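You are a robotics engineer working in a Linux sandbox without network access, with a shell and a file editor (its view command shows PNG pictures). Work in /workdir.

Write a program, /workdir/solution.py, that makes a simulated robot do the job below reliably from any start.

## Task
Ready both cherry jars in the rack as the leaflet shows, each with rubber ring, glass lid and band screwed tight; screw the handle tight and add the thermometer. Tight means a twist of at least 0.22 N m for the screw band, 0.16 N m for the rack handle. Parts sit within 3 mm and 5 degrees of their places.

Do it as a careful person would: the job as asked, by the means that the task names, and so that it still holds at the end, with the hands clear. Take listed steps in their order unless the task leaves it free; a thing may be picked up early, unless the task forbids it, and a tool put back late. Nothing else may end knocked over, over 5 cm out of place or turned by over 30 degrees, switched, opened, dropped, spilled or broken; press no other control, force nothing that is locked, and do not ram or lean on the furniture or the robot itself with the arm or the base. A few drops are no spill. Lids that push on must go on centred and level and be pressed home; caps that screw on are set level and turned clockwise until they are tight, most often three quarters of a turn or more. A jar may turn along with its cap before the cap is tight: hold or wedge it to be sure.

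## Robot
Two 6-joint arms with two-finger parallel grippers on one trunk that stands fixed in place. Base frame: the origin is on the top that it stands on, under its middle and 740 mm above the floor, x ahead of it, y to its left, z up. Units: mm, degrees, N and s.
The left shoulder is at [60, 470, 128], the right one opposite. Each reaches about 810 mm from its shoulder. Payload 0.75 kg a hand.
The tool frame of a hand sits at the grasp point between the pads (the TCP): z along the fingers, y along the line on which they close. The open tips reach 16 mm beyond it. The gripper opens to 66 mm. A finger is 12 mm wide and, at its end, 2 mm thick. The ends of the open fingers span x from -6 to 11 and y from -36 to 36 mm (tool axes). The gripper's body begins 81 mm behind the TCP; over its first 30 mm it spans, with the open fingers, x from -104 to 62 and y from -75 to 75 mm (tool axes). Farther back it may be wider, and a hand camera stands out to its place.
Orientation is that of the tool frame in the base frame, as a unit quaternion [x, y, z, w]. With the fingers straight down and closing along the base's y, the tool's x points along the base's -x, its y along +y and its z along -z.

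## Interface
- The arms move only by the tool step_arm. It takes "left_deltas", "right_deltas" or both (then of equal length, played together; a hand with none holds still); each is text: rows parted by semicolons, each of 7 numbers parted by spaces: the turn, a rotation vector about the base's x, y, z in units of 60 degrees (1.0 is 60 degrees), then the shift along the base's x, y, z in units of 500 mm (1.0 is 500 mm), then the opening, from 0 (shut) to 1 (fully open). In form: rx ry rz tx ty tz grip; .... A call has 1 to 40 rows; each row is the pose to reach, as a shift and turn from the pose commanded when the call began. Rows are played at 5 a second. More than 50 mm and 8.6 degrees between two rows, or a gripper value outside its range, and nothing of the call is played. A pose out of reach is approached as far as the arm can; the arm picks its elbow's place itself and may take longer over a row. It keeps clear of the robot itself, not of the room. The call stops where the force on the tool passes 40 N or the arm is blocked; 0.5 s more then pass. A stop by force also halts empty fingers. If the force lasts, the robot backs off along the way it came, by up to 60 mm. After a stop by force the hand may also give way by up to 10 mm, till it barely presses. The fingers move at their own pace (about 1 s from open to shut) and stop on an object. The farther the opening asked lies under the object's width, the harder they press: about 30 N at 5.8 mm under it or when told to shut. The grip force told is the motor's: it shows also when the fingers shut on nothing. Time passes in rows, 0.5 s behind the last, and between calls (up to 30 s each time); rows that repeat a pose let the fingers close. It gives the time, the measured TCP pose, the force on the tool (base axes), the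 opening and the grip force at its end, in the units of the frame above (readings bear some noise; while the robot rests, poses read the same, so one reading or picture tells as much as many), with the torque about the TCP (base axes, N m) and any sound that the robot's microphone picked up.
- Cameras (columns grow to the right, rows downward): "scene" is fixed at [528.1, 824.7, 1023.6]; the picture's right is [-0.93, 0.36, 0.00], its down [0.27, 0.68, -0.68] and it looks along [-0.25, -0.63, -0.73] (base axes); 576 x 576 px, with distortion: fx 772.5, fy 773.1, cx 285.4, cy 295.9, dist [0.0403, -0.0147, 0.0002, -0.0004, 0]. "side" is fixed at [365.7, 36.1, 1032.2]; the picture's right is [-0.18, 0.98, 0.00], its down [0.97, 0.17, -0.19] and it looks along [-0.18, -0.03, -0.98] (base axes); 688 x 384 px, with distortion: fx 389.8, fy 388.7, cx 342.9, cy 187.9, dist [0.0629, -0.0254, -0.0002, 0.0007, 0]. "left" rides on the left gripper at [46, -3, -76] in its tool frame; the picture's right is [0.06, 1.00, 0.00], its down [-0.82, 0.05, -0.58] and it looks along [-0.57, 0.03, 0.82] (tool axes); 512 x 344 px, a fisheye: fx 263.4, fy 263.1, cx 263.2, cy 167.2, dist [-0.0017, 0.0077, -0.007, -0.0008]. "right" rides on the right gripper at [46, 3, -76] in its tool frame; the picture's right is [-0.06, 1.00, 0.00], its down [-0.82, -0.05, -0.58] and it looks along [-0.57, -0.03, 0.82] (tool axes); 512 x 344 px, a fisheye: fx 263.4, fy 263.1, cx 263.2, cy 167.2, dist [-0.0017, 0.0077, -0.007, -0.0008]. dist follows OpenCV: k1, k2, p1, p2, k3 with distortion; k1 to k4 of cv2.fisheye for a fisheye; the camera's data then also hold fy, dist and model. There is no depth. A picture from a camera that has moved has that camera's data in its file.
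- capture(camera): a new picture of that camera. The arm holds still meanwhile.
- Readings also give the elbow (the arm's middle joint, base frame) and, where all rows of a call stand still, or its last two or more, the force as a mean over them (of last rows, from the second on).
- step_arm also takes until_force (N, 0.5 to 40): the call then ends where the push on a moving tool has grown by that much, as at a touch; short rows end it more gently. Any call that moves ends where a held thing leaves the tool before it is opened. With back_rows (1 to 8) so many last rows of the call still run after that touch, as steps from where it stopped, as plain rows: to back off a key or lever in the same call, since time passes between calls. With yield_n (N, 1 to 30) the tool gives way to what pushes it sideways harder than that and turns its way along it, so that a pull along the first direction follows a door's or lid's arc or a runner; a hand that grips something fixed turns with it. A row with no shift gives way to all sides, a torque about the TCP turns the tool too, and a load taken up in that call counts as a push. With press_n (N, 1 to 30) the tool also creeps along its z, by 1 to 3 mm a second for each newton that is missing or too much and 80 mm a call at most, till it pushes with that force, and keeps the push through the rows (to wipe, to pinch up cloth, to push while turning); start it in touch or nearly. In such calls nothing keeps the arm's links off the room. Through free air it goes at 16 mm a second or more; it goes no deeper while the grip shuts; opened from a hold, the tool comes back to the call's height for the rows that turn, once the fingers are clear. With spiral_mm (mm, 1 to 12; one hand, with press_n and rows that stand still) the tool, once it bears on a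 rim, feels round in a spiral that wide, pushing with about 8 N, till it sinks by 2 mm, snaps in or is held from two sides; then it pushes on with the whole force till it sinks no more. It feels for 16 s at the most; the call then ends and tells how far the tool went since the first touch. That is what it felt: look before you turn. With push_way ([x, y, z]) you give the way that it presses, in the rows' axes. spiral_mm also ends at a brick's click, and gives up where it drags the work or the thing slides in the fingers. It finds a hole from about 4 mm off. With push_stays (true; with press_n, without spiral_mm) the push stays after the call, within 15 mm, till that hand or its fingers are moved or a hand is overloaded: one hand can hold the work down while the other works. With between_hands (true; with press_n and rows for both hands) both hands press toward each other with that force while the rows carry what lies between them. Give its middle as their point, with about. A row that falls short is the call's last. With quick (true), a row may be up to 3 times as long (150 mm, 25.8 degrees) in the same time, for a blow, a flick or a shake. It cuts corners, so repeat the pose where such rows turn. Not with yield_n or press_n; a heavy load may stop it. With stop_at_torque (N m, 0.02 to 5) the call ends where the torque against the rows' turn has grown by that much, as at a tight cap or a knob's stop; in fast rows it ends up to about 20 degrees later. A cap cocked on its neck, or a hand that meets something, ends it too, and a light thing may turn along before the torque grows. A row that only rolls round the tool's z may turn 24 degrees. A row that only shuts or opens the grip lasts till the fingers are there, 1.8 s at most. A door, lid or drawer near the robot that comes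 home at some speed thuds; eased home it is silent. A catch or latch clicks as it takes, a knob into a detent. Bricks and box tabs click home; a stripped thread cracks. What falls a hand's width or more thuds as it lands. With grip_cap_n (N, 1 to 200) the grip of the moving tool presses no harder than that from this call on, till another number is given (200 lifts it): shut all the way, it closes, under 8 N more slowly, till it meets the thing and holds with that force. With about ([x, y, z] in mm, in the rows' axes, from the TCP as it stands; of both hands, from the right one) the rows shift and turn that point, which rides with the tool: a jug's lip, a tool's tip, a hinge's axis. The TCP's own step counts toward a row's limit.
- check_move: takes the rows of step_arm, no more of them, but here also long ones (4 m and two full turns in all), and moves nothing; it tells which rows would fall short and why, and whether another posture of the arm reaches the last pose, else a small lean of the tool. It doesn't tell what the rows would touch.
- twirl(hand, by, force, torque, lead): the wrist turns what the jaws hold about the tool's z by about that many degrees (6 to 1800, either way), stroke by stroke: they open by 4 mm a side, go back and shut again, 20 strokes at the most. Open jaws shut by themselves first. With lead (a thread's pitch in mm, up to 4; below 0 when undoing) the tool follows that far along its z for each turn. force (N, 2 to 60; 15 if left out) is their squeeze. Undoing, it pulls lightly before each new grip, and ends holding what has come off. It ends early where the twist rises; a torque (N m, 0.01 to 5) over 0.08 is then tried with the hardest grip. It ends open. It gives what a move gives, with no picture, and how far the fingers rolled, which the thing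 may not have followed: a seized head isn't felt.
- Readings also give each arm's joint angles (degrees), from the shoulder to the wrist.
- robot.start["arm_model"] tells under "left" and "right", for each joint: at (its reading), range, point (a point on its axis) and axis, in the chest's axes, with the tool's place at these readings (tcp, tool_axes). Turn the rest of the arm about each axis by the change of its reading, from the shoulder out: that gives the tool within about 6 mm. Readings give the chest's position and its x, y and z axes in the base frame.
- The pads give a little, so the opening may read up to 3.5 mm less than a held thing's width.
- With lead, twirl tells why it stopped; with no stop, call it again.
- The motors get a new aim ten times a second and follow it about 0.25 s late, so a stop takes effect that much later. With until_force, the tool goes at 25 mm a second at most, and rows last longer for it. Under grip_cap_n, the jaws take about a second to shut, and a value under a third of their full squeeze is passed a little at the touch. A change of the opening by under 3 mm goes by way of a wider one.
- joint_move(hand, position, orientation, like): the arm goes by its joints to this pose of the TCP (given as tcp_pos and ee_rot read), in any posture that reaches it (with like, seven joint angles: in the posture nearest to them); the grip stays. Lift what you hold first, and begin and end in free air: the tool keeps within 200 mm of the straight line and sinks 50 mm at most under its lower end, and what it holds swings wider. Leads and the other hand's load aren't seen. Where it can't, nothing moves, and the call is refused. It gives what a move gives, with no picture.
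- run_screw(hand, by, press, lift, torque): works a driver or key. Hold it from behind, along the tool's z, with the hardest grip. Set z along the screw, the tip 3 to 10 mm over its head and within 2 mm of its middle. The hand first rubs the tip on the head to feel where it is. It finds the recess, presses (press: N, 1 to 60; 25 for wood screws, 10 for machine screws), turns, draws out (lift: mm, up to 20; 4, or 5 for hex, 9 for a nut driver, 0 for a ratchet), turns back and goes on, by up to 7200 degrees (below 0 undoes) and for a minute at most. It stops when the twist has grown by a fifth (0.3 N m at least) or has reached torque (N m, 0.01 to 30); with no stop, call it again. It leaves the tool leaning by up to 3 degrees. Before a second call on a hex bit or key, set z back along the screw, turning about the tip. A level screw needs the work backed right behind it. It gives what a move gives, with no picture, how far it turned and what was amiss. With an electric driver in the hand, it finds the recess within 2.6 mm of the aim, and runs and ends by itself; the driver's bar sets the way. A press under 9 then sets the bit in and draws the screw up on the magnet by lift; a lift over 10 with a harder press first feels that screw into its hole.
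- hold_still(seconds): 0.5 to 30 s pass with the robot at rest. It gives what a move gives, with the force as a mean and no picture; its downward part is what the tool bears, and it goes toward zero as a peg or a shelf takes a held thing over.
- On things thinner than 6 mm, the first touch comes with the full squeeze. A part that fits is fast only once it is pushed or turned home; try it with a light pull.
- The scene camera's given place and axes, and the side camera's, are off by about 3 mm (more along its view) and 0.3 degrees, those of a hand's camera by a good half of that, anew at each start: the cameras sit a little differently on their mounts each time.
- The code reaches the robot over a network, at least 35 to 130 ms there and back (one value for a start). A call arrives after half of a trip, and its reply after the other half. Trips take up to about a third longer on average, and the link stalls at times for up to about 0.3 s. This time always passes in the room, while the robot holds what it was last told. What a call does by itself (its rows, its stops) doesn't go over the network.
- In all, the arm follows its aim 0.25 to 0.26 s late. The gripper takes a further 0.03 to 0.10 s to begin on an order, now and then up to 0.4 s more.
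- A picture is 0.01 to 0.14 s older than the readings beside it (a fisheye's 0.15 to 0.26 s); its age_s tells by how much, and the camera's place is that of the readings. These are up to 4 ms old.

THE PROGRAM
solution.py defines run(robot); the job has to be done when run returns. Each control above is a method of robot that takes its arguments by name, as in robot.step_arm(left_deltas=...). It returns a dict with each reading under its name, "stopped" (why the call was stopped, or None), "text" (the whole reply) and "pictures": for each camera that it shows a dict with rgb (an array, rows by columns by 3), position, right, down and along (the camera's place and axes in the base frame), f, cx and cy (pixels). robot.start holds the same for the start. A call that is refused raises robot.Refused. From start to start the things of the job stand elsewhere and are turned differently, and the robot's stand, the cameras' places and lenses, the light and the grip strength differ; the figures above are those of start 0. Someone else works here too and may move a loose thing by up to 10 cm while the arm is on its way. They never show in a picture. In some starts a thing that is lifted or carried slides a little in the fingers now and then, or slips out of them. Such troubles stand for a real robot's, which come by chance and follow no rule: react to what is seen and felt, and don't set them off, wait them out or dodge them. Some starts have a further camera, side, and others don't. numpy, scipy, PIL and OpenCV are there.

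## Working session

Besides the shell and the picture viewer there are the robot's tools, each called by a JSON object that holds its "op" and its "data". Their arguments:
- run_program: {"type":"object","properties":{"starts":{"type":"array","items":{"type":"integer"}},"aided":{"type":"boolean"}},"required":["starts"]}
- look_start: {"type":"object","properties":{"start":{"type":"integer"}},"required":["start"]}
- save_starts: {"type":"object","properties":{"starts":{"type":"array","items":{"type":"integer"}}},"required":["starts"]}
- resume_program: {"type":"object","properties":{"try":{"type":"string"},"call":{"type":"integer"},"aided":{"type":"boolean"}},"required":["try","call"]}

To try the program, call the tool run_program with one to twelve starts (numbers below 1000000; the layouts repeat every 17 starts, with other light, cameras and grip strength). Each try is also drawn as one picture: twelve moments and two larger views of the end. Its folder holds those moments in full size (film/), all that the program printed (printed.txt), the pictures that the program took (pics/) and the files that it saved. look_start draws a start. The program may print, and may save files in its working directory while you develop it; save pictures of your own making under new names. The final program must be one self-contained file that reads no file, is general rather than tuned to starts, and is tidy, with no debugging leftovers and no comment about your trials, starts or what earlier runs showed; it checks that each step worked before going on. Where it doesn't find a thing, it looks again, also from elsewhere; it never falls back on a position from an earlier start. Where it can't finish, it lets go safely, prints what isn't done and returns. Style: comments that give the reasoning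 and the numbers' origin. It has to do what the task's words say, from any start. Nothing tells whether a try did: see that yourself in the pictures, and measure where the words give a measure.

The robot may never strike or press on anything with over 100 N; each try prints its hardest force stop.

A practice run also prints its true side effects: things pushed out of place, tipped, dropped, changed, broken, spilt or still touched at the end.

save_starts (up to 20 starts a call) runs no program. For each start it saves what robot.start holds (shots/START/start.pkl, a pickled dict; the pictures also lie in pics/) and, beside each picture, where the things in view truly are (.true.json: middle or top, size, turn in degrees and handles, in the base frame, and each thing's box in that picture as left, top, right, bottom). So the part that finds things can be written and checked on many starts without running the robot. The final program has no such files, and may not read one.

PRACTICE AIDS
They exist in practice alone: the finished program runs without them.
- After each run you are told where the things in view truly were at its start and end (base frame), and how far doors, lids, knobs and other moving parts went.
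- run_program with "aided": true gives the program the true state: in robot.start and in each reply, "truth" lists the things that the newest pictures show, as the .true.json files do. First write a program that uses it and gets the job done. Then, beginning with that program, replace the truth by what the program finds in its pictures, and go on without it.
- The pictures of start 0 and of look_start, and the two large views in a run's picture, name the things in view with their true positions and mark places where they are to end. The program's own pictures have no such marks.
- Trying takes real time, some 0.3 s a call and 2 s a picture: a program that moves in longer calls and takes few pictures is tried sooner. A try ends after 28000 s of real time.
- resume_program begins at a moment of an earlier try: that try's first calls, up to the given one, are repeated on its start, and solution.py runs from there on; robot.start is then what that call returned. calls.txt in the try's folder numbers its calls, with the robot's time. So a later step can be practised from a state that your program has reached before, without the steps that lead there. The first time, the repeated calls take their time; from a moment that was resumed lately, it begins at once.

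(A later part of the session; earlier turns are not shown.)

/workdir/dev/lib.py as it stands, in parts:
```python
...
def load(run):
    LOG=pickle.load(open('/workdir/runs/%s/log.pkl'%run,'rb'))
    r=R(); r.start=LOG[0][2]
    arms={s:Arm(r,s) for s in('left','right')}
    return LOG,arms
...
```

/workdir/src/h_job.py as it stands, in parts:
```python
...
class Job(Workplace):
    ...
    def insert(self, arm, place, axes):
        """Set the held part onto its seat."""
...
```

View /workdir/v/a.png

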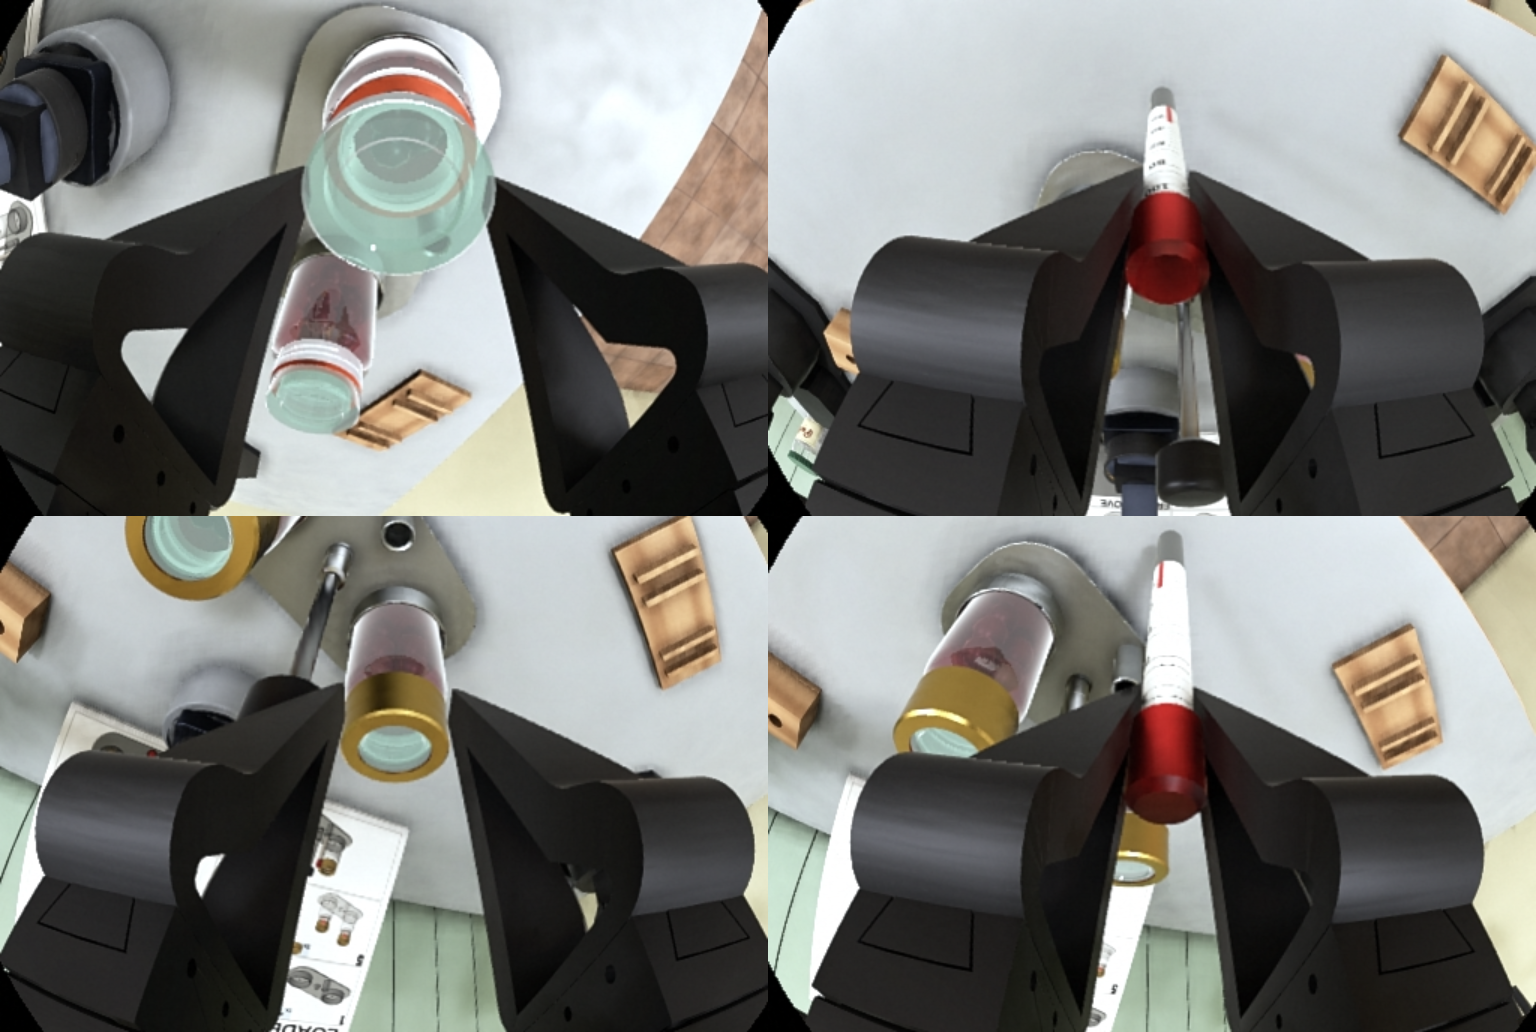

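```bash
cd /workdir && cat > /tmp/v2.py <<'E'
import sys; sys.path.insert(0,'/workdir/dev')
from lib import *
for run,i,side in (('020_start7',331,'left'),('020_start13',146,'right'),('015_start9',312,'right')):
    LOG,arms=load(run)
    for j in range(i-3,i+5):
        n,k,o=LOG[j]
        if side+'_tcp_pos' in o: print(run,j,n,len(k.get(side+'_deltas','').split(';')),o['t'],o[side+'_tcp_pos'],o[side+'_opening'],o['stopped'] and 'STOP',[l for l in o['text'].split('\n') if 'sound' in l or 'heard' in l or 'thud' in l])
E
python3 /tmp/v2.py; grep -A8 -E "^(146|331) TROUBLE" runs/020_start13/dev.txt runs/020_start7/dev.txt | grep -vE "lower" | cut -c1-260; grep -B12 -E "^(146|331) TROUBLE" runs/020_start13/dev.txt runs/020_start7/dev.txt | grep -E "pick|close" | cut -c1-200
```

```text
020_start7 328 step_arm 2 455.9 [249.3, 196.7, 18.1] 46.4 None []
020_start7 329 step_arm 2 456.9 [249.3, 196.7, 18.1] 46.4 None []
020_start7 330 step_arm 5 458.5 [249.5, 196.6, 43.6] 46.4 None []
020_start7 331 step_arm 9 460.8 [251.5, 195.2, 123.3] 7.8 STOP []
020_start7 332 step_arm 5 462.4 [251.3, 195.7, 121.6] 0.0 None []
020_start7 333 step_arm 2 464.1 [251.2, 195.9, 121.2] 65.9 None []
020_start7 334 step_arm 8 466.3 [250.5, 196.7, 157.4] 65.9 None []
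020_start7 335 step_arm 5 467.9 [250.1, 196.8, 212.4] 65.9 None []
020_start13 143 step_arm 2 220.9 [177.7, -164.0, 98.2] 46.9 None []
020_start13 144 step_arm 5 222.5 [178.5, -163.5, 121.8] 46.9 None []
020_start13 145 step_arm 3 223.8 [178.9, -163.6, 142.1] 46.9 None []
020_start13 146 step_arm 20 225.8 [176.1, -118.3, 138.3] 0.0 STOP []
020_start13 147 step_arm 5 227.4 [176.1, -118.8, 138.3] 0.0 None []
020_start13 148 step_arm 2 229.2 [176.4, -119.2, 138.2] 65.5 None []
020_start13 149 step_arm 8 231.4 [177.3, -119.3, 182.9] 65.5 None []
020_start13 150 step_arm 3 232.7 [177.2, -120.1, 215.5] 65.5 None []
015_start9 309 step_arm 2 428.9 [3.4, -228.7, 20.1] 46.3 None []
015_start9 310 step_arm 2 429.9 [3.4, -228.7, 20.1] 46.3 None []
015_start9 311 step_arm 5 431.5 [2.3, -228.0, 44.6] 46.3 None []
015_start9 312 step_arm 10 434.8 [-2.2, -228.4, 151.0] 9.1 STOP []
015_start9 313 step_arm 5 436.4 [-2.2, -228.6, 150.4] 0.0 None []
015_start9 314 step_arm 2 438.2 [-2.1, -228.9, 150.0] 66.0 None []
015_start9 315 step_arm 8 440.4 [-2.8, -229.5, 185.4] 66.0 None []
015_start9 316 step_arm 3 441.6 [-3.0, -231.6, 215.8] 66.0 None []
runs/020_start13/dev.txt:146 TROUBLE the right arm was stopped: stopped in row 7 (right hand): the held thing left the tool; the commanded pose is now the measured one r rack [190, 110, 22] y71.0 t0 | erries [211, 172, 61] y127.0 t0 | ss lid [328, 181, 6] y116
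runs/020_start13/dev.txt-153 ===== jar second cup right 78.28 0.0
runs/020_start13/dev.txt-157 locate holes (7, array([-0.07,  0.23,  0.  ]))
runs/020_start13/dev.txt-157 pick jar [ 190.85 -177.93   -1.04] heading 66
runs/020_start13/dev.txt-164 close [ 189.44 -179.25   -0.07] [-0.33  0.2  -0.02] 1.0 ('off', array([-5.6, -2.2, -0.1]), [0.0, 106.0], 'tilt', 0)
--
runs/020_start7/dev.txt:331 TROUBLE the left arm was stopped: stopped in row 8 (left hand): the held thing left the tool; the commanded pose is now the measured one r rack [152, -67, 22] y84.0 t0 | erries [146, -131, 61] y49.0 t0 | r ring [159, -1, 106] y166.0
runs/020_start7/dev.txt-338 ===== glass lid first cup left -77.68 0.0
runs/020_start7/dev.txt-342 locate jar [-0.08 -0.15  0.41] 0.82 ('off', array([ 3.6, -0.5,  0.4]), [8.0, 114.0], 'tilt', 0)
runs/020_start7/dev.txt-342 pick glass lid [250.35 199.57  -1.71] heading -55
runs/020_start7/dev.txt-351 close [249.87 198.94   0.95] [-0.12 -0.07 -0.13] 0.94 ('off', array([2.9, 0.9, 1.2]), [0.0, 13.0], 'tilt', 0)
runs/020_start13/dev.txt-130 pick jar [ 174.81 -177.33    0.32] heading 69
runs/020_start13/dev.txt-137 close [ 171.04 -178.29   -0.27] [-0.41 -0.2  -0.13] 1.0 ('off', array([-5. , -2.3, -0.3]), [0.0, 106.0], 'tilt', 0)
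runs/020_start7/dev.txt-314 pick glass lid [248.38 196.98   1.88] heading -55
runs/020_start7/dev.txt-323 close [247.41 199.7    1.23] [-0.15 -0.11 -0.24] 1.0 ('off', array([2.4, 1.7, 1.5]), [0.0, 13.0], 'tilt', 0)
```

```bash
cd /workdir && wc -l src/*.py && cat src/a_head.py src/b_arm.py
```

```text
   103 src/a_head.py
   304 src/b_arm.py
   124 src/c_view.py
   107 src/d_calib.py
    44 src/dev_log.py
   193 src/e_parts.py
   154 src/f_plan.py
   233 src/g_place.py
   380 src/h_job.py
    69 src/x1.py
    42 src/x10.py
    29 src/x2.py
    24 src/x2b.py
    50 src/x3.py
    50 src/x4.py
    58 src/x5.py
    30 src/x6.py
    27 src/x7.py
    39 src/x8.py
    25 src/x9.py
    22 src/z_devrun.py
  2107 total
"""Load the boiler rack as its leaflet shows.

Leaflet order: both jars into the cups, a rubber ring on each, a glass lid on each, a band
screwed onto each, the handle screwed onto the stud, the thermometer into its tube.

The parts fit with about 1 mm of play while the arms' readings are several degrees off. So
each arm first calibrates itself on the drain holes of the empty rack. After that, every part
and its place are measured in the picture of the hand that joins them, where the remaining
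errors of the arm cancel.

Units: mm, radians, N and s; base frame unless a comment says otherwise. Sizes of parts and
fingers were measured in hand camera pictures.
"""
from collections import namedtuple
from itertools import product

import cv2
import numpy as np
from scipy.ndimage import map_coordinates
from scipy.spatial.transform import Rotation

DEG = np.pi / 180
UP = np.array([0.0, 0.0, 1.0])


class Trouble(Exception):
    """A step did not work out."""


# ---------------------------------------------------------------- geometry

def spin(vector):
    """Rotation matrix of a rotation vector."""
    return cv2.Rodrigues(np.asarray(vector, float))[0]


def turn_of(matrix):
    """Rotation vector of a rotation matrix."""
    return Rotation.from_matrix(matrix).as_rotvec()


def nearest_rotation(matrix):
    u, _, vt = np.linalg.svd(matrix)
    return u @ vt


def unit(v):
    return v / np.linalg.norm(v, axis=-1, keepdims=True)


def wrap(angle):
    return (angle + np.pi) % (2 * np.pi) - np.pi


def bearing(v):
    return np.arctan2(v[1], v[0])


def flat(angle):
    """Level unit vector with this bearing."""
    return np.array([np.cos(angle), np.sin(angle), 0.0])


def at_height(p, z):
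    return np.array([p[0], p[1], z], float)


def apart(a, b):
    """Distance in plan."""
    return float(np.hypot(a[0] - b[0], a[1] - b[1]))


def angle_between(a, b):
    return float(np.arctan2(np.linalg.norm(np.cross(a, b)), np.dot(a, b)))


def swing(a, b):
    """Smallest rotation that takes the unit vector a to b."""
    normal = np.cross(a, b)
    return spin(normal / max(np.linalg.norm(normal), 1e-9) * angle_between(a, b))


def pointing(heading, lean=0.0, bank=0.0):
    """Tool axes with the fingers down, the camera looking toward `heading`, and the
    fingertips tipped that way by `lean` and to the left by `bank`."""
    c, s = np.cos(lean), np.sin(lean)
    return spin(UP * heading) @ spin([bank, 0, 0]) @ np.array([[-c, 0, s], [0, 1, 0], [-s, 0, -c]])


def heading_of(axes):
    return bearing(axes[:, 1]) - np.pi / 2


def lean_of(axes):
    return np.arcsin(axes[:, 2] @ flat(heading_of(axes)))


def eased(rows):
    """Shares of the way done after each row, setting off and ending gently."""
    count = int(1.4 * rows) + 1
    t = np.arange(1, count + 1) / count
    return t - 0.4 * np.sin(2 * np.pi * t) / (2 * np.pi)


# ---------------------------------------------------------------- arms

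JOINTS = [0, 1, 3, 4, 5, 6]   # of the seven readings, the third is no joint
LOADED = [1, 2, 4]            # shoulder, elbow and wrist bear the arm's weight
FULL_OPEN = 66.0
TIP = 16.0                    # the fingertips reach this far beyond the TCP
STRETCHED = 606.0             # shoulder to wrist, two links of equal length
REACH = 590.0                 # the arm gets unruly beyond this
ROLL_LIMIT = 158 * DEG        # forearm and wrist roll 175 degrees; keep some for corrections
# From commands against readings in free air: a joint starts to move only once its command
# leads it by its play, which grows with its load, and its load drags it off the command.
PLAY = np.array([0.16, 0.5, 0.48, 0.14, 0.2, 0.18]) * DEG
PLAY_PER_NM = np.array([0, 0.1, 0, 0, 0, 0]) * DEG
DRAG_PER_NM = np.array([0, 0.22, 0.1, 0, 0.5, 0]) * DEG
# Joint errors that are not worth a move: each is about 0.3 mm at the fingertips.
NEGLIGIBLE = np.array([0.03, 0.05, 0.04, 0.08, 0.07, 0.3]) * DEG
# Friction alone reads as up to 5 N upward while the hand sinks; more means that it bears on something.
BEARING = 7.0
# Spread of an arm's 15 unknown errors: the zeros of six joints, the sag of shoulder, elbow
# and wrist per N m, the shift (mm) and turn of the camera on its mount.
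ERROR_SPREAD = np.r_[np.array([2, 2, 2, 5, 3, 3, 0.1, 0.15, 0.4]) * DEG, [2.5] * 3, [0.2 * DEG] * 3]


class Arm:
    """One arm: where it truly is, and how to get it to a pose in spite of friction."""

    def __init__(self, robot, side):
        self.robot, self.side = robot, side
        start = robot.start
        model = start["arm_model"][side]
        chest = np.array(start["chest position"])
        self.zero = np.array(model["at"])[JOINTS] * DEG
        self.axes0 = unit(np.array(model["axis"], float)[JOINTS])
        self.points0 = np.array(model["point"])[JOINTS] + chest
        self.tcp0 = np.array(model["tcp"]) + chest
        self.tool0 = nearest_rotation(np.array(model["tool_axes"]).T)
        self.shoulder = self.points0[1]
        self.hand_length = np.linalg.norm(self.tcp0 - self.points0[4])
        self.sign = 1 if self.shoulder[1] > 0 else -1
        # The camera's mount as the task gives it; calibration finds how it sits today.
        picture = start["pictures"][side]
        given = np.array([picture["right"], picture["down"], picture["along"]]).T
        self.mount = np.array([46.5, -2.8 * self.sign, -76.2])
        self.mount_axes = nearest_rotation(self.tool0.T @ given)
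        self.errors = np.zeros(15)
        self.lead = np.zeros(6)     # where each command stands in its joint's play, -1 to 1
        self.asked_opening = FULL_OPEN
        self.load = None            # the part in the fingers, in the tool frame
        self.origin = None          # that part where it was taken, and the tool's axes there
        self.holding = False        # whether the fingers are round a jar's body
        self.read(start)

    def chain(self, q):
        """TCP, tool axes, joint axes and points on them, at these joint angles."""
        turn, shift, axes, points = np.eye(3), np.zeros(3), [], []
        for axis, point, angle in zip(self.axes0, self.points0, q - self.zero):
            axes.append(turn @ axis)
            points.append(turn @ point + shift)
            step = spin(axis * angle)
            shift = shift + turn @ (point - step @ point)
            turn = turn @ step
        return turn @ self.tcp0 + shift, turn @ self.tool0, np.array(axes), np.array(points)

    def miss(self, q, p, axes):
        """How far the pose (p, axes) lies from the one at q, and the Jacobian there."""
        p0, axes0, joint_axes, points = self.chain(q)
        jacobian = np.vstack([np.cross(joint_axes, p0 - points).T, joint_axes.T])
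        return np.r_[p - p0, turn_of(axes @ axes0.T)], jacobian

    def read(self, reply):
        """Take over a reply. Joint angles and TCP pose are both rounded, so merge them."""
        side = self.side
        q = np.array(reply[side + "_joint angles"])[JOINTS] * DEG
        error, jacobian = self.miss(q, np.array(reply[side + "_tcp_pos"]),
                                    Rotation.from_quat(reply[side + "_ee_rot"]).as_matrix())
        weight = 1 / np.array([0.1] * 3 + [0.06 * DEG] * 3)
        self.q = q + np.linalg.lstsq(np.vstack([jacobian * weight[:, None], np.eye(6) / (0.04 * DEG)]),
                                     np.r_[error * weight, np.zeros(6)], rcond=None)[0]
        self.opening = reply[side + "_opening"]
        self.force = np.array(reply[side + "_contact_force"])
        self.torque = np.array(reply[side + "_wrist_torque"])

    def weights(self, q):
        """The arm's weight on shoulder, elbow and wrist (N m), from rough masses (kg) at
        elbow, wrist and hand. The fitted factors that go with it make up for their errors."""
        _, _, axes, points = self.chain(q)
        places, masses = points[[2, 4, 5]], np.array([0.7, 0.5, 0.65])
        result = np.zeros(6)
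        for k, joint in enumerate(LOADED):
            result[joint] = axes[joint] @ np.cross(masses[k:] @ (places[k:] - points[joint]), -0.00981 * UP)
        return result

    def bend(self, q, errors):
        """True joint angles less the read ones: wrong zeros, and sag under the arm's weight."""
        result = errors[:6].copy()
        result[LOADED] += errors[6:9] * self.weights(q)[LOADED]
        return result

    def play_at(self, q):
        return PLAY + PLAY_PER_NM * abs(self.weights(q))

    def command(self, q, lead):
        """The joint angles to ask for, so that the arm stands at q with this lead."""
        return q + lead * self.play_at(q) - DRAG_PER_NM * self.weights(q)

    def pose(self, q=None, errors=None):
        """True TCP and tool axes."""
        q = self.q if q is None else q
        return self.chain(q + self.bend(q, self.errors if errors is None else errors))[:2]

    def camera(self, q=None, errors=None):
        """True place and axes of the hand camera."""
        errors = self.errors if errors is None else errors
        p, axes = self.pose(q, errors)
        return p + axes @ (self.mount + errors[9:12]), axes @ self.mount_axes @ spin(errors[12:])

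    def roll_for(self, p, axes):
        """Wrist roll that this pose needs; none when the camera looks away from the shoulder."""
        return wrap(heading_of(axes) - bearing(p - self.shoulder))

    def ceiling(self, p, axes):
        """Greatest height that the TCP reaches over p with these axes."""
        wrist = p - self.hand_length * axes[:, 2]
        rise = np.sqrt(max(REACH ** 2 - apart(wrist, self.shoulder) ** 2, 0))
        return self.shoulder[2] + rise + self.hand_length * axes[2, 2]

    def forearm(self, p, axes):
        """The wrist's place and the forearm's direction (elbow up) for this pose."""
        to_wrist = p - self.hand_length * axes[:, 2] - self.shoulder
        slope = np.arcsin(unit(to_wrist)[2]) - np.arccos(min(np.linalg.norm(to_wrist) / STRETCHED, 1))
        return self.shoulder + to_wrist, np.cos(slope) * flat(bearing(to_wrist)) + np.sin(slope) * UP

    def reaches(self, p, axes):
        wrist, forearm = self.forearm(p, axes)
        # Nearer than 135 mm, the hand would stand on the arm's own foot.
        if np.linalg.norm(wrist - self.shoulder) > REACH + 0.5 or apart(wrist, self.shoulder) < 135:
            return False
        hinge = np.cross(forearm, axes[:, 2])
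        rolls = angle_between(hinge, flat(bearing(wrist - self.shoulder) + np.pi / 2)), angle_between(hinge, axes[:, 1])
        # The wrist bends 126 degrees at most, and must not come straight.
        return max(rolls) < ROLL_LIMIT and 18 * DEG < angle_between(forearm, axes[:, 2]) < 120 * DEG

    def joints_for(self, p, axes, near):
        """Joint readings, next to those `near`, at which the tool truly has this pose."""
        q = near.copy()
        for _ in range(40):
            error, jacobian = self.miss(q + self.bend(q, self.errors), p, axes)
            step = np.linalg.solve(jacobian, error)
            q += step * min(1, 0.4 / max(abs(step).max(), 1e-9))
            if abs(step).max() < 1e-4:
                return q
        raise Trouble("a pose is out of the %s arm's reach" % self.side)

    def call(self, rows, **options):
        """One step_arm call; rows are (rotation vector, shift) from the commanded pose."""
        grip = self.asked_opening / FULL_OPEN
        text = ";".join(" ".join("%.6f" % v for v in (*(turn / (60 * DEG)), *(shift / 500), grip))
                        for turn, shift in rows)
        reply = self.robot.step_arm(**{self.side + "_deltas": text}, **options)
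        self.read(reply)
        if reply["stopped"]:
            self.lead = np.zeros(6)
            raise Trouble("the %s arm was stopped: %s" % (self.side, reply["stopped"]))

    def send(self, commands):
        """Go through these joint commands, one a row; the first is the one that stands now."""
        poses = [self.chain(commands[0])[:2]]
        for a, b in zip(commands, commands[1:]):
            p, axes = self.chain(b)[:2]
            # A row may be 50 mm and 8.6 degrees long.
            size = max(np.linalg.norm(p - poses[-1][0]) / 46, np.linalg.norm(turn_of(axes @ poses[-1][1].T)) / (8 * DEG))
            poses += [self.chain(q)[:2] for q in np.linspace(a, b, int(size) + 2)[1:]]
        # Short calls keep each one's turn under half a circle, where it is unambiguous.
        for k in range(0, len(poses) - 1, 21):
            p0, axes0 = poses[k]
            self.call([(turn_of(axes @ axes0.T), p - p0) for p, axes in poses[k + 1:k + 22]])

    def play(self, path):
        """Run through these joint readings, one a row. Where a joint turns round, its
        command first jumps across the play, so that the tool keeps to the path."""
        begin, lead, expected, way = self.q, self.lead, self.q, np.zeros(6)
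        commands = [self.command(begin, lead)]
        for q in path:
            moves = abs(q - expected) > NEGLIGIBLE
            way = np.where(moves, np.sign(q - expected), way)
            lead = np.where(moves, way * np.maximum(1, way * lead), lead)
            expected = np.where(moves, q, expected)
            commands.append(self.command(expected, lead))
        self.send(commands)
        # A joint that has moved stands at the edge of its play; one that stuck needs more lead.
        moved = (way != 0) & (abs(self.q - begin) > 1.5 * NEGLIGIBLE)
        self.lead = np.where(moved, way, np.clip(lead + (expected - self.q) / self.play_at(self.q), -2.5, 2.5))

    def nudge(self, step, lead=None):
        """Add a small step to the joints' commands, and set their lead if one is given. The
        step is spread over rows, since a joint that breaks loose under a jolt overshoots."""
        begin, lead = self.q, self.lead if lead is None else lead
        self.send(np.linspace(self.command(begin, self.lead), self.command(begin + step, lead), 4))
        self.lead = np.clip(lead + (begin + step - self.q) / self.play_at(self.q), -2, 2)

    def follow(self, poses):
        """Run through these true poses, one a row."""
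        path = [self.q]
        for p, axes in poses:
            path.append(self.joints_for(p, axes, path[-1]))
        self.play(path[1:])

    def go(self, p, axes, pace=25.0):
        """Straight to a pose, about `pace` mm a row. It ends within some 2 mm."""
        p0, axes0 = self.pose()
        turn = turn_of(axes @ axes0.T)
        rows = max(np.linalg.norm(p - p0) / pace, np.linalg.norm(turn) / (6 * DEG))
        self.follow([(p0 + t * (p - p0), spin(t * turn) @ axes0) for t in eased(rows)])

    def where(self, point):
        """A point of the tool frame in the base frame."""
        p, axes = self.pose()
        return p + axes @ point

    def raised(self, p, axes, by):
        """A pose that much higher. Where the arm does not get that high with the same axes, it
        keeps its elbow as it is and tips the hand outward, by about 0.1 degrees a mm."""
        if p[2] + by < self.ceiling(p, axes):
            return p + by * UP, axes
        hand, outward = self.hand_length * axes[:, 2], unit(p - self.hand_length * axes[:, 2] - self.shoulder)
        arc = UP - outward * outward[2]
        return p + by * UP, swing(unit(hand), unit(hand + by * (UP - arc * hand[2] / (arc @ hand)))) @ axes

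    def rise(self, by, pace=12.0):
        self.go(*self.raised(*self.pose(), by), pace)

    def descent(self, point):
        """Joint steps that let a point of the tool down by 1 mm, and the wrist's steps that
        shift it by 1 mm along x and y."""
        _, _, axes, points = self.chain(self.q)
        jacobian = np.vstack([np.cross(axes, self.where(point) - points).T, axes.T])
        fall = np.linalg.solve(jacobian, np.r_[-UP, 0, 0, 0])
        # Tiny steps of the shoulder come in jerks. Under a forearm that is about level, it can rest.
        if unit(points[4] - points[2])[2] > -np.sin(8 * DEG):
            fall = np.zeros(6)
            fall[2:5] = np.linalg.solve(jacobian[:3, 2:5], -UP)
        steer = np.zeros((6, 2))
        steer[3:5] = np.linalg.pinv(jacobian[:2, 3:5])
        return fall, steer

    def lower(self, point, goal, gate=0.0, slack=0.7):
        """Let a point of the tool down onto `goal` in short steps; False if it bears on something
        before that. The wrist, which has the least play, steers: at `gate` mm over the goal the
        point is to be within `slack` mm of the plumb line. Below that, what it has entered guides it."""
        patience = 8
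        for count in range(50):
            miss = goal - self.where(point)
            left, off = -miss[2], np.hypot(*miss[:2])
            dbg('   lower', -miss, self.force, self.lead)
            if left < 0.6:
                return True
            fall, steer = self.descent(point)
            if count and self.force[2] > BEARING:
                self.nudge(-2 * fall)
                return False
            down = min(2.2 + 0.15 * abs(left - gate), 4, 0.75 * left + 0.4)
            if -0.5 < left - gate < 4 and off > slack and patience:
                down, patience = 0.3, patience - 1
            sideways = 0.75 * min(1, 3 / max(off, 1e-6)) * miss[:2] * (left > gate - 1 and off > 0.4 * slack)
            # At the outset, take up most of the play of a shoulder or elbow that has to turn round.
            turning = (fall * self.lead < 0) & np.isin(np.arange(6), (1, 2)) & (count == 0)
            self.nudge(down * fall + steer @ sideways, np.where(turning, 0.5 * np.sign(fall), self.lead))
        return False

    def seek(self):
        """Press down lightly and feel round in a spiral, until the held part sinks into its place."""
        try:
            self.call([(np.zeros(3), np.zeros(3))] * 2, press_n=6, spiral_mm=5, push_way=[0, 0, -1])
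        except Trouble as t:
            dbg('seek', t)
        self.lead = np.zeros(6)

    def grip(self, opening, **options):
        self.asked_opening = float(np.clip(opening, 0, FULL_OPEN))
        self.call([(np.zeros(3), np.zeros(3))] * 2, **options)

    def rest(self, rows=1):
        self.call([(np.zeros(3), np.zeros(3))] * rows)

    def twist(self, readings=1):
        """Clockwise torque that the fingers put on what they hold. One reading is 0.03 N m off."""
        torques = [self.torque]
        for _ in range(readings - 1):
            self.rest()
            torques.append(self.torque)
        return -np.mean(torques, axis=0) @ self.chain(self.q)[1][:, 2]

    def wind(self, point, angle, pitch):
        """Turn the hand clockwise about the plumb line through a point of the tool, following a
        thread down. The step counts from where the hand is, so that no push builds up."""
        (p, axes), centre, turn = self.pose(), self.where(point), spin(-angle * UP)
        p = centre + turn @ (p - centre) - pitch * angle / (2 * np.pi) * UP
        self.nudge(self.joints_for(p, turn @ axes, self.q) - self.q)

    def look(self):
        # The picture is up to 0.26 s older than the readings, so come to rest first.
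        self.rest(3)
        return View(self.robot.capture(camera=self.side)["pictures"][self.side], self)
```

```bash
cd /workdir && cat src/c_view.py src/d_calib.py
```

```text
# ---------------------------------------------------------------- pictures

# Colour mixes (R, G, B) in which a part stands out from the grey table and the wood.
CHANNELS = {"green": (-1, 1, 0), "orange": (1, -1.3, 0), "yellow": (0.5, 0.5, -1),
            "red": (1, -0.6, -0.4), "bright": (0.33, 0.34, 0.33)}


class View:
    """A picture of a hand camera, with the arm's state when it was taken."""

    def __init__(self, picture, arm):
        self.arm, self.q = arm, arm.q.copy()
        self.opening = arm.opening
        self.focal = np.array([picture["f"], picture["fy"]])
        self.centre = np.array([picture["cx"], picture["cy"]])
        self.dist = np.array(picture["dist"])[:4]
        self.shape = picture["rgb"].shape[:2]
        self.channels = {}
        self.place()
        # The table is grey: scaling by it takes out the light's colour and strength.
        rgb = picture["rgb"].astype(np.float32)
        top = rgb.max(2)
        grey = self.clear & (top > 60) & (top - rgb.min(2) < 0.2 * top)
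        self.rgb = rgb * (150 / np.median(rgb[grey], axis=0) if grey.sum() > 500 else 1)

    def place(self):
        """Set the camera's pose from the arm's calibration, and mask the fingers."""
        self.p, self.axes = self.arm.camera(self.q)
        self.tcp, self.tool = self.arm.pose(self.q)
        hidden = np.zeros(self.shape, np.uint8)
        # A finger's outline (tool frame; y from its pad outward), back to the picture's edge.
        outline = np.array([[19, 90, -24], [18, 20, -24], [9, 2, 15], [9, 0, 15], [-1, 0, 15],
                            [-14, 0, -60], [-14, 0, -110], [-14, 90, -110]], float)
        outline = np.vstack([np.linspace(a, b, 6) for a, b in zip(outline, outline[1:])])
        for side in (-1, 1):
            points = (outline + [0, self.opening / 2, 0]) * [1, side, 1]
            cv2.fillPoly(hidden, [np.int32(np.round(self.project(self.tcp + points @ self.tool.T)))], 1)
        self.clear = cv2.dilate(hidden, np.ones((7, 7), np.uint8)) == 0

    def stretch(self, angle):
        """The fisheye's image radius per unit of angle from its axis."""
        k, square = self.dist, angle * angle
        return 1 + square * (k[0] + square * (k[1] + square * (k[2] + square * k[3])))

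    def project(self, points, pose=None):
        p, axes = pose or (self.p, self.axes)
        v = (points - p) @ axes
        radius = np.hypot(v[..., 0], v[..., 1]) + 1e-9
        angle = np.minimum(np.arctan2(radius, v[..., 2]), 1.5)
        return v[..., :2] * (angle * self.stretch(angle) / radius)[..., None] * self.focal + self.centre

    def on_plane(self, pixels, z):
        """Where the rays of these pixels meet the level plane at height z."""
        xy = (pixels - self.centre) / self.focal
        radius = np.linalg.norm(xy, axis=-1) + 1e-9
        angle = radius
        for _ in range(5):
            angle = radius / self.stretch(angle)
        rays = np.concatenate([xy * (np.sin(angle) / radius)[..., None], np.cos(angle)[..., None]], -1) @ self.axes.T
        return self.p + rays * ((z - self.p[2]) / np.minimum(rays[..., 2], -1e-3))[..., None]

    def channel(self, name):
        if name not in self.channels:
            self.channels[name] = cv2.GaussianBlur(np.float32(self.rgb @ CHANNELS[name]), (0, 0), 0.8)
        return self.channels[name]

    def sample(self, name, pixels):
        return map_coordinates(self.channel(name), [pixels[..., 1], pixels[..., 0]], order=1, mode="nearest")

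    def shows(self, pixels, fingers=False):
        """Which of these pixels lie in the picture, and beside the fingers unless those are meant."""
        height, width = self.shape
        u, v = np.round(pixels[..., 0]).astype(int), np.round(pixels[..., 1]).astype(int)
        inside = (u > 2) & (u < width - 3) & (v > 2) & (v < height - 3)
        return inside if fingers else inside & self.clear[np.clip(v, 0, height - 1), np.clip(u, 0, width - 1)]

    def edges(self, name, pixels, normals, window, sign):
        """Steepest fall (sign 1), rise (-1) or either (0) of a channel within `window` pixels
        along each normal: its offset, and its slope per pixel (0 where there is none)."""
        steps = np.arange(-window - 0.5, window + 0.75, 0.5)
        profile = self.sample(name, pixels[:, None] + steps[:, None] * normals[:, None])
        slope = profile[:, :-2] - profile[:, 2:]
        slope = slope * sign if sign else abs(slope)
        k = np.clip(slope.argmax(1), 1, slope.shape[1] - 2)
        before, peak, after = (slope[np.arange(len(k)), k + i] for i in (-1, 0, 1))
        offset = steps[k + 1] + 0.25 * (before - after) / np.minimum(before - 2 * peak + after, -1e-6)
        real = (peak >= before) & (peak >= after)
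        return np.where(real, offset, 0), np.where(real, peak, 0)

    def across(self, points, tangents):
        """Pixels of points on a line, and the line's normals in the picture."""
        pixels = self.project(points)
        along = unit(self.project(points + 0.1 * tangents) - pixels)
        return pixels, np.stack([along[:, 1], -along[:, 0]], 1)

    def dark_spots(self):
        """Middles of the small, round, dark spots."""
        grey = self.channel("bright")
        around = cv2.morphologyEx(grey, cv2.MORPH_CLOSE, cv2.getStructuringElement(cv2.MORPH_ELLIPSE, (19, 19)))
        darkness = 1 - (grey + 4) / (around + 4)
        _, labels, stats, middles = cv2.connectedComponentsWithStats(np.uint8(darkness > 0.33))
        spots = []
        for label, (x, y, w, h, area) in enumerate(stats):
            corners = np.array([[x, y], [x + w, y + h], [x + w, y], [x, y + h]])
            if 4 <= area <= 260 and area > 0.58 * w * h and max(w, h) <= 2.3 * min(w, h) and self.shows(corners).all():
                box = np.s_[y - 2:y + h + 2, x - 2:x + w + 2]
                weight = np.clip(darkness[box] - 0.15, 0, None) * cv2.dilate(np.uint8(labels[box] == label), None)
                weight = np.minimum(weight, 0.8 * weight.max())
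                spots.append([(weight * grid).sum() / weight.sum() for grid in np.mgrid[box][::-1]])
        return np.array(spots).reshape(-1, 2)


def solve_robustly(residuals, x, prior, spread, rounds=3):
    """Gauss-Newton with a Gaussian prior. Residuals come in standard deviations; large ones
    count little (Cauchy weights). Gives the solution and its covariance."""
    for _ in range(rounds):
        r = residuals(x)
        jacobian = np.stack([(residuals(x + step) - r) / 1e-4 for step in np.diag(spread * 1e-4)], 1)
        weight = 1 / (1 + (r / 2) ** 2)
        normal = jacobian.T @ (jacobian * weight[:, None]) + np.eye(len(x))
        x = x - spread * np.linalg.solve(normal, jacobian.T @ (weight * r) + (x - prior) / spread)
    return x, np.linalg.inv(normal) * np.outer(spread, spread)


# ---------------------------------------------------------------- rack and calibration

# The rack's own frame: x along it, the origin under the stud.
RACK_FLOOR = 8.0
CUP_SPACING = 66.0
# Seven drain holes in each cup: one in the middle and six on a circle.
HOLES = np.array([[side * CUP_SPACING, 0, RACK_FLOOR] + radius * flat(k * 60 * DEG)
                  for side in (1, -1) for k, radius in enumerate([0] + [18.15] * 6)])


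def on_rack(rack, points):
    """Points of the rack's frame in the base frame; rack is (x, y, bearing)."""
    return np.asarray(points, float) @ spin(UP * rack[2]).T + at_height(rack, 0)


def holes_near(view, rack, reach):
    """Match the view's dark spots to holes that lie within `reach` mm of where `rack` puts them:
    (holes' numbers, their pixels, their common offset), or None."""
    pixels = view.dark_spots()
    offsets = (view.on_plane(pixels, RACK_FLOOR)[:, None] - on_rack(rack, HOLES))[..., :2] @ [1, 1j]
    best = max(offsets[abs(offsets) < reach], key=lambda offset: np.exp(-abs(offsets - offset) ** 2 / 4).sum(), default=None)
    if best is None:
        return None
    spots, numbers = np.nonzero(abs(offsets - best) < 2.5)
    mean = offsets[spots, numbers].mean()
    return (numbers, pixels[spots], np.array([mean.real, mean.imag, 0])) if len(spots) >= 5 else None


def match_holes(view, known=None):
    """Find the rack by its holes, wherever it stands: (rack, holes' numbers, their pixels).
    Both ends look alike: the rack is taken to point the same way as the `known` one."""
    pixels = view.dark_spots()
    spots = view.on_plane(pixels, RACK_FLOOR)[:, :2] @ [1, 1j]
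    model = HOLES[:, :2] @ [1, 1j]
    best, found = 7.5, None   # more than one cup's worth of holes
    # Try each pair of spots as the cups' middles; an uncalibrated camera misjudges size by 15 %.
    for i, j in zip(*np.nonzero(np.triu(abs(abs(spots[:, None] - spots) / (2 * CUP_SPACING) - 1) < 0.15))):
        scale = (spots[i] - spots[j]) / (2 * CUP_SPACING)
        if known is not None and np.cos(np.angle(scale) - known[2]) < 0:
            scale = -scale
        middle = (spots[i] + spots[j]) / 2
        gaps = abs((middle + scale * model)[:, None] - spots)
        score = np.exp(-(gaps.min(1) / 3.5) ** 2).sum()
        if score > best:
            numbers = np.nonzero(gaps.min(1) < 4)[0]
            best = score
            found = np.array([middle.real, middle.imag, np.angle(scale)]), numbers, pixels[gaps.argmin(1)[numbers]]
    return found


def finger_lines():
    """Points and tangents (tool frame) on three edges of each fully open finger."""
    half = FULL_OPEN / 2
    lines = [((-2, half, 10), (-8.6, half, -28), 16), ((6.5, half, 15), (1.5, half, 15), 5),
             ((9.7, half + 3.8, 11), (15.4, half + 16.7, -17.8), 16)]
    points = [np.linspace(a, b, n) * [1, side, 1] for a, b, n in lines for side in (1, -1)]
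    return np.vstack(points), np.vstack([np.tile(unit(p[-1] - p[0]), (len(p), 1)) for p in points])


def fit_mount(arm, views):
    """How the camera is shifted on its mount, from the outline of the open fingers."""
    points, tangents = finger_lines()
    for window in (12, 6, 3, 2):
        seen = []
        for view in views:
            view.place()
            world = view.tcp + points @ view.tool.T
            pixels, normals = view.across(world, tangents @ view.tool.T)
            offset, slope = view.edges("bright", pixels, normals, window, 0)
            keep = slope > 12
            seen.append((view, world[keep], (pixels + offset[:, None] * normals)[keep], normals[keep]))
        now = arm.errors[9:12].copy()

        def residuals(shift):
            return np.hstack([((view.project(world - view.tool @ (shift - now)) - pixels) * normals).sum(1)
                              for view, world, pixels, normals in seen]) / (0.2 * window)

        arm.errors[9:12] = solve_robustly(residuals, now, np.zeros(3), ERROR_SPREAD[9:12])[0]
    return arm.errors[9:12].copy()


def calibrate(arms, mounts, sightings, rack):
    """Fit the arms' errors and the rack's place to all sightings of its holes.
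    Gives the rack and the mean pixel error of each sighting."""
    prior = np.r_[np.hstack([np.r_[np.zeros(9), mounts.get(arm, np.zeros(3)), np.zeros(3)] for arm in arms]), rack]
    spread = np.r_[np.tile(np.r_[ERROR_SPREAD[:9], [0.4] * 3, ERROR_SPREAD[12:]], len(arms)), 50, 50, 0.3]
    known = {}

    def misses(x):
        holes = on_rack(x[-3:], HOLES)
        result = []
        for view, numbers, pixels in sightings:
            errors = x[15 * arms.index(view.arm):][:15]
            key = (id(view), errors.tobytes())
            if key not in known:
                known[key] = view.arm.camera(view.q, errors)
            result.append(view.project(holes[numbers], known[key]) - pixels)
        return result

    x = np.r_[np.hstack([arm.errors for arm in arms]), rack]
    for noise in (10, 2, 0.4):
        x = solve_robustly(lambda y: np.vstack(misses(y)).ravel() / noise, x, prior, spread, 2)[0]
    for k, arm in enumerate(arms):
        arm.errors = x[15 * k:15 * k + 15]
    return x[-3:], [np.linalg.norm(m, axis=1).mean() for m in misses(x)]
```

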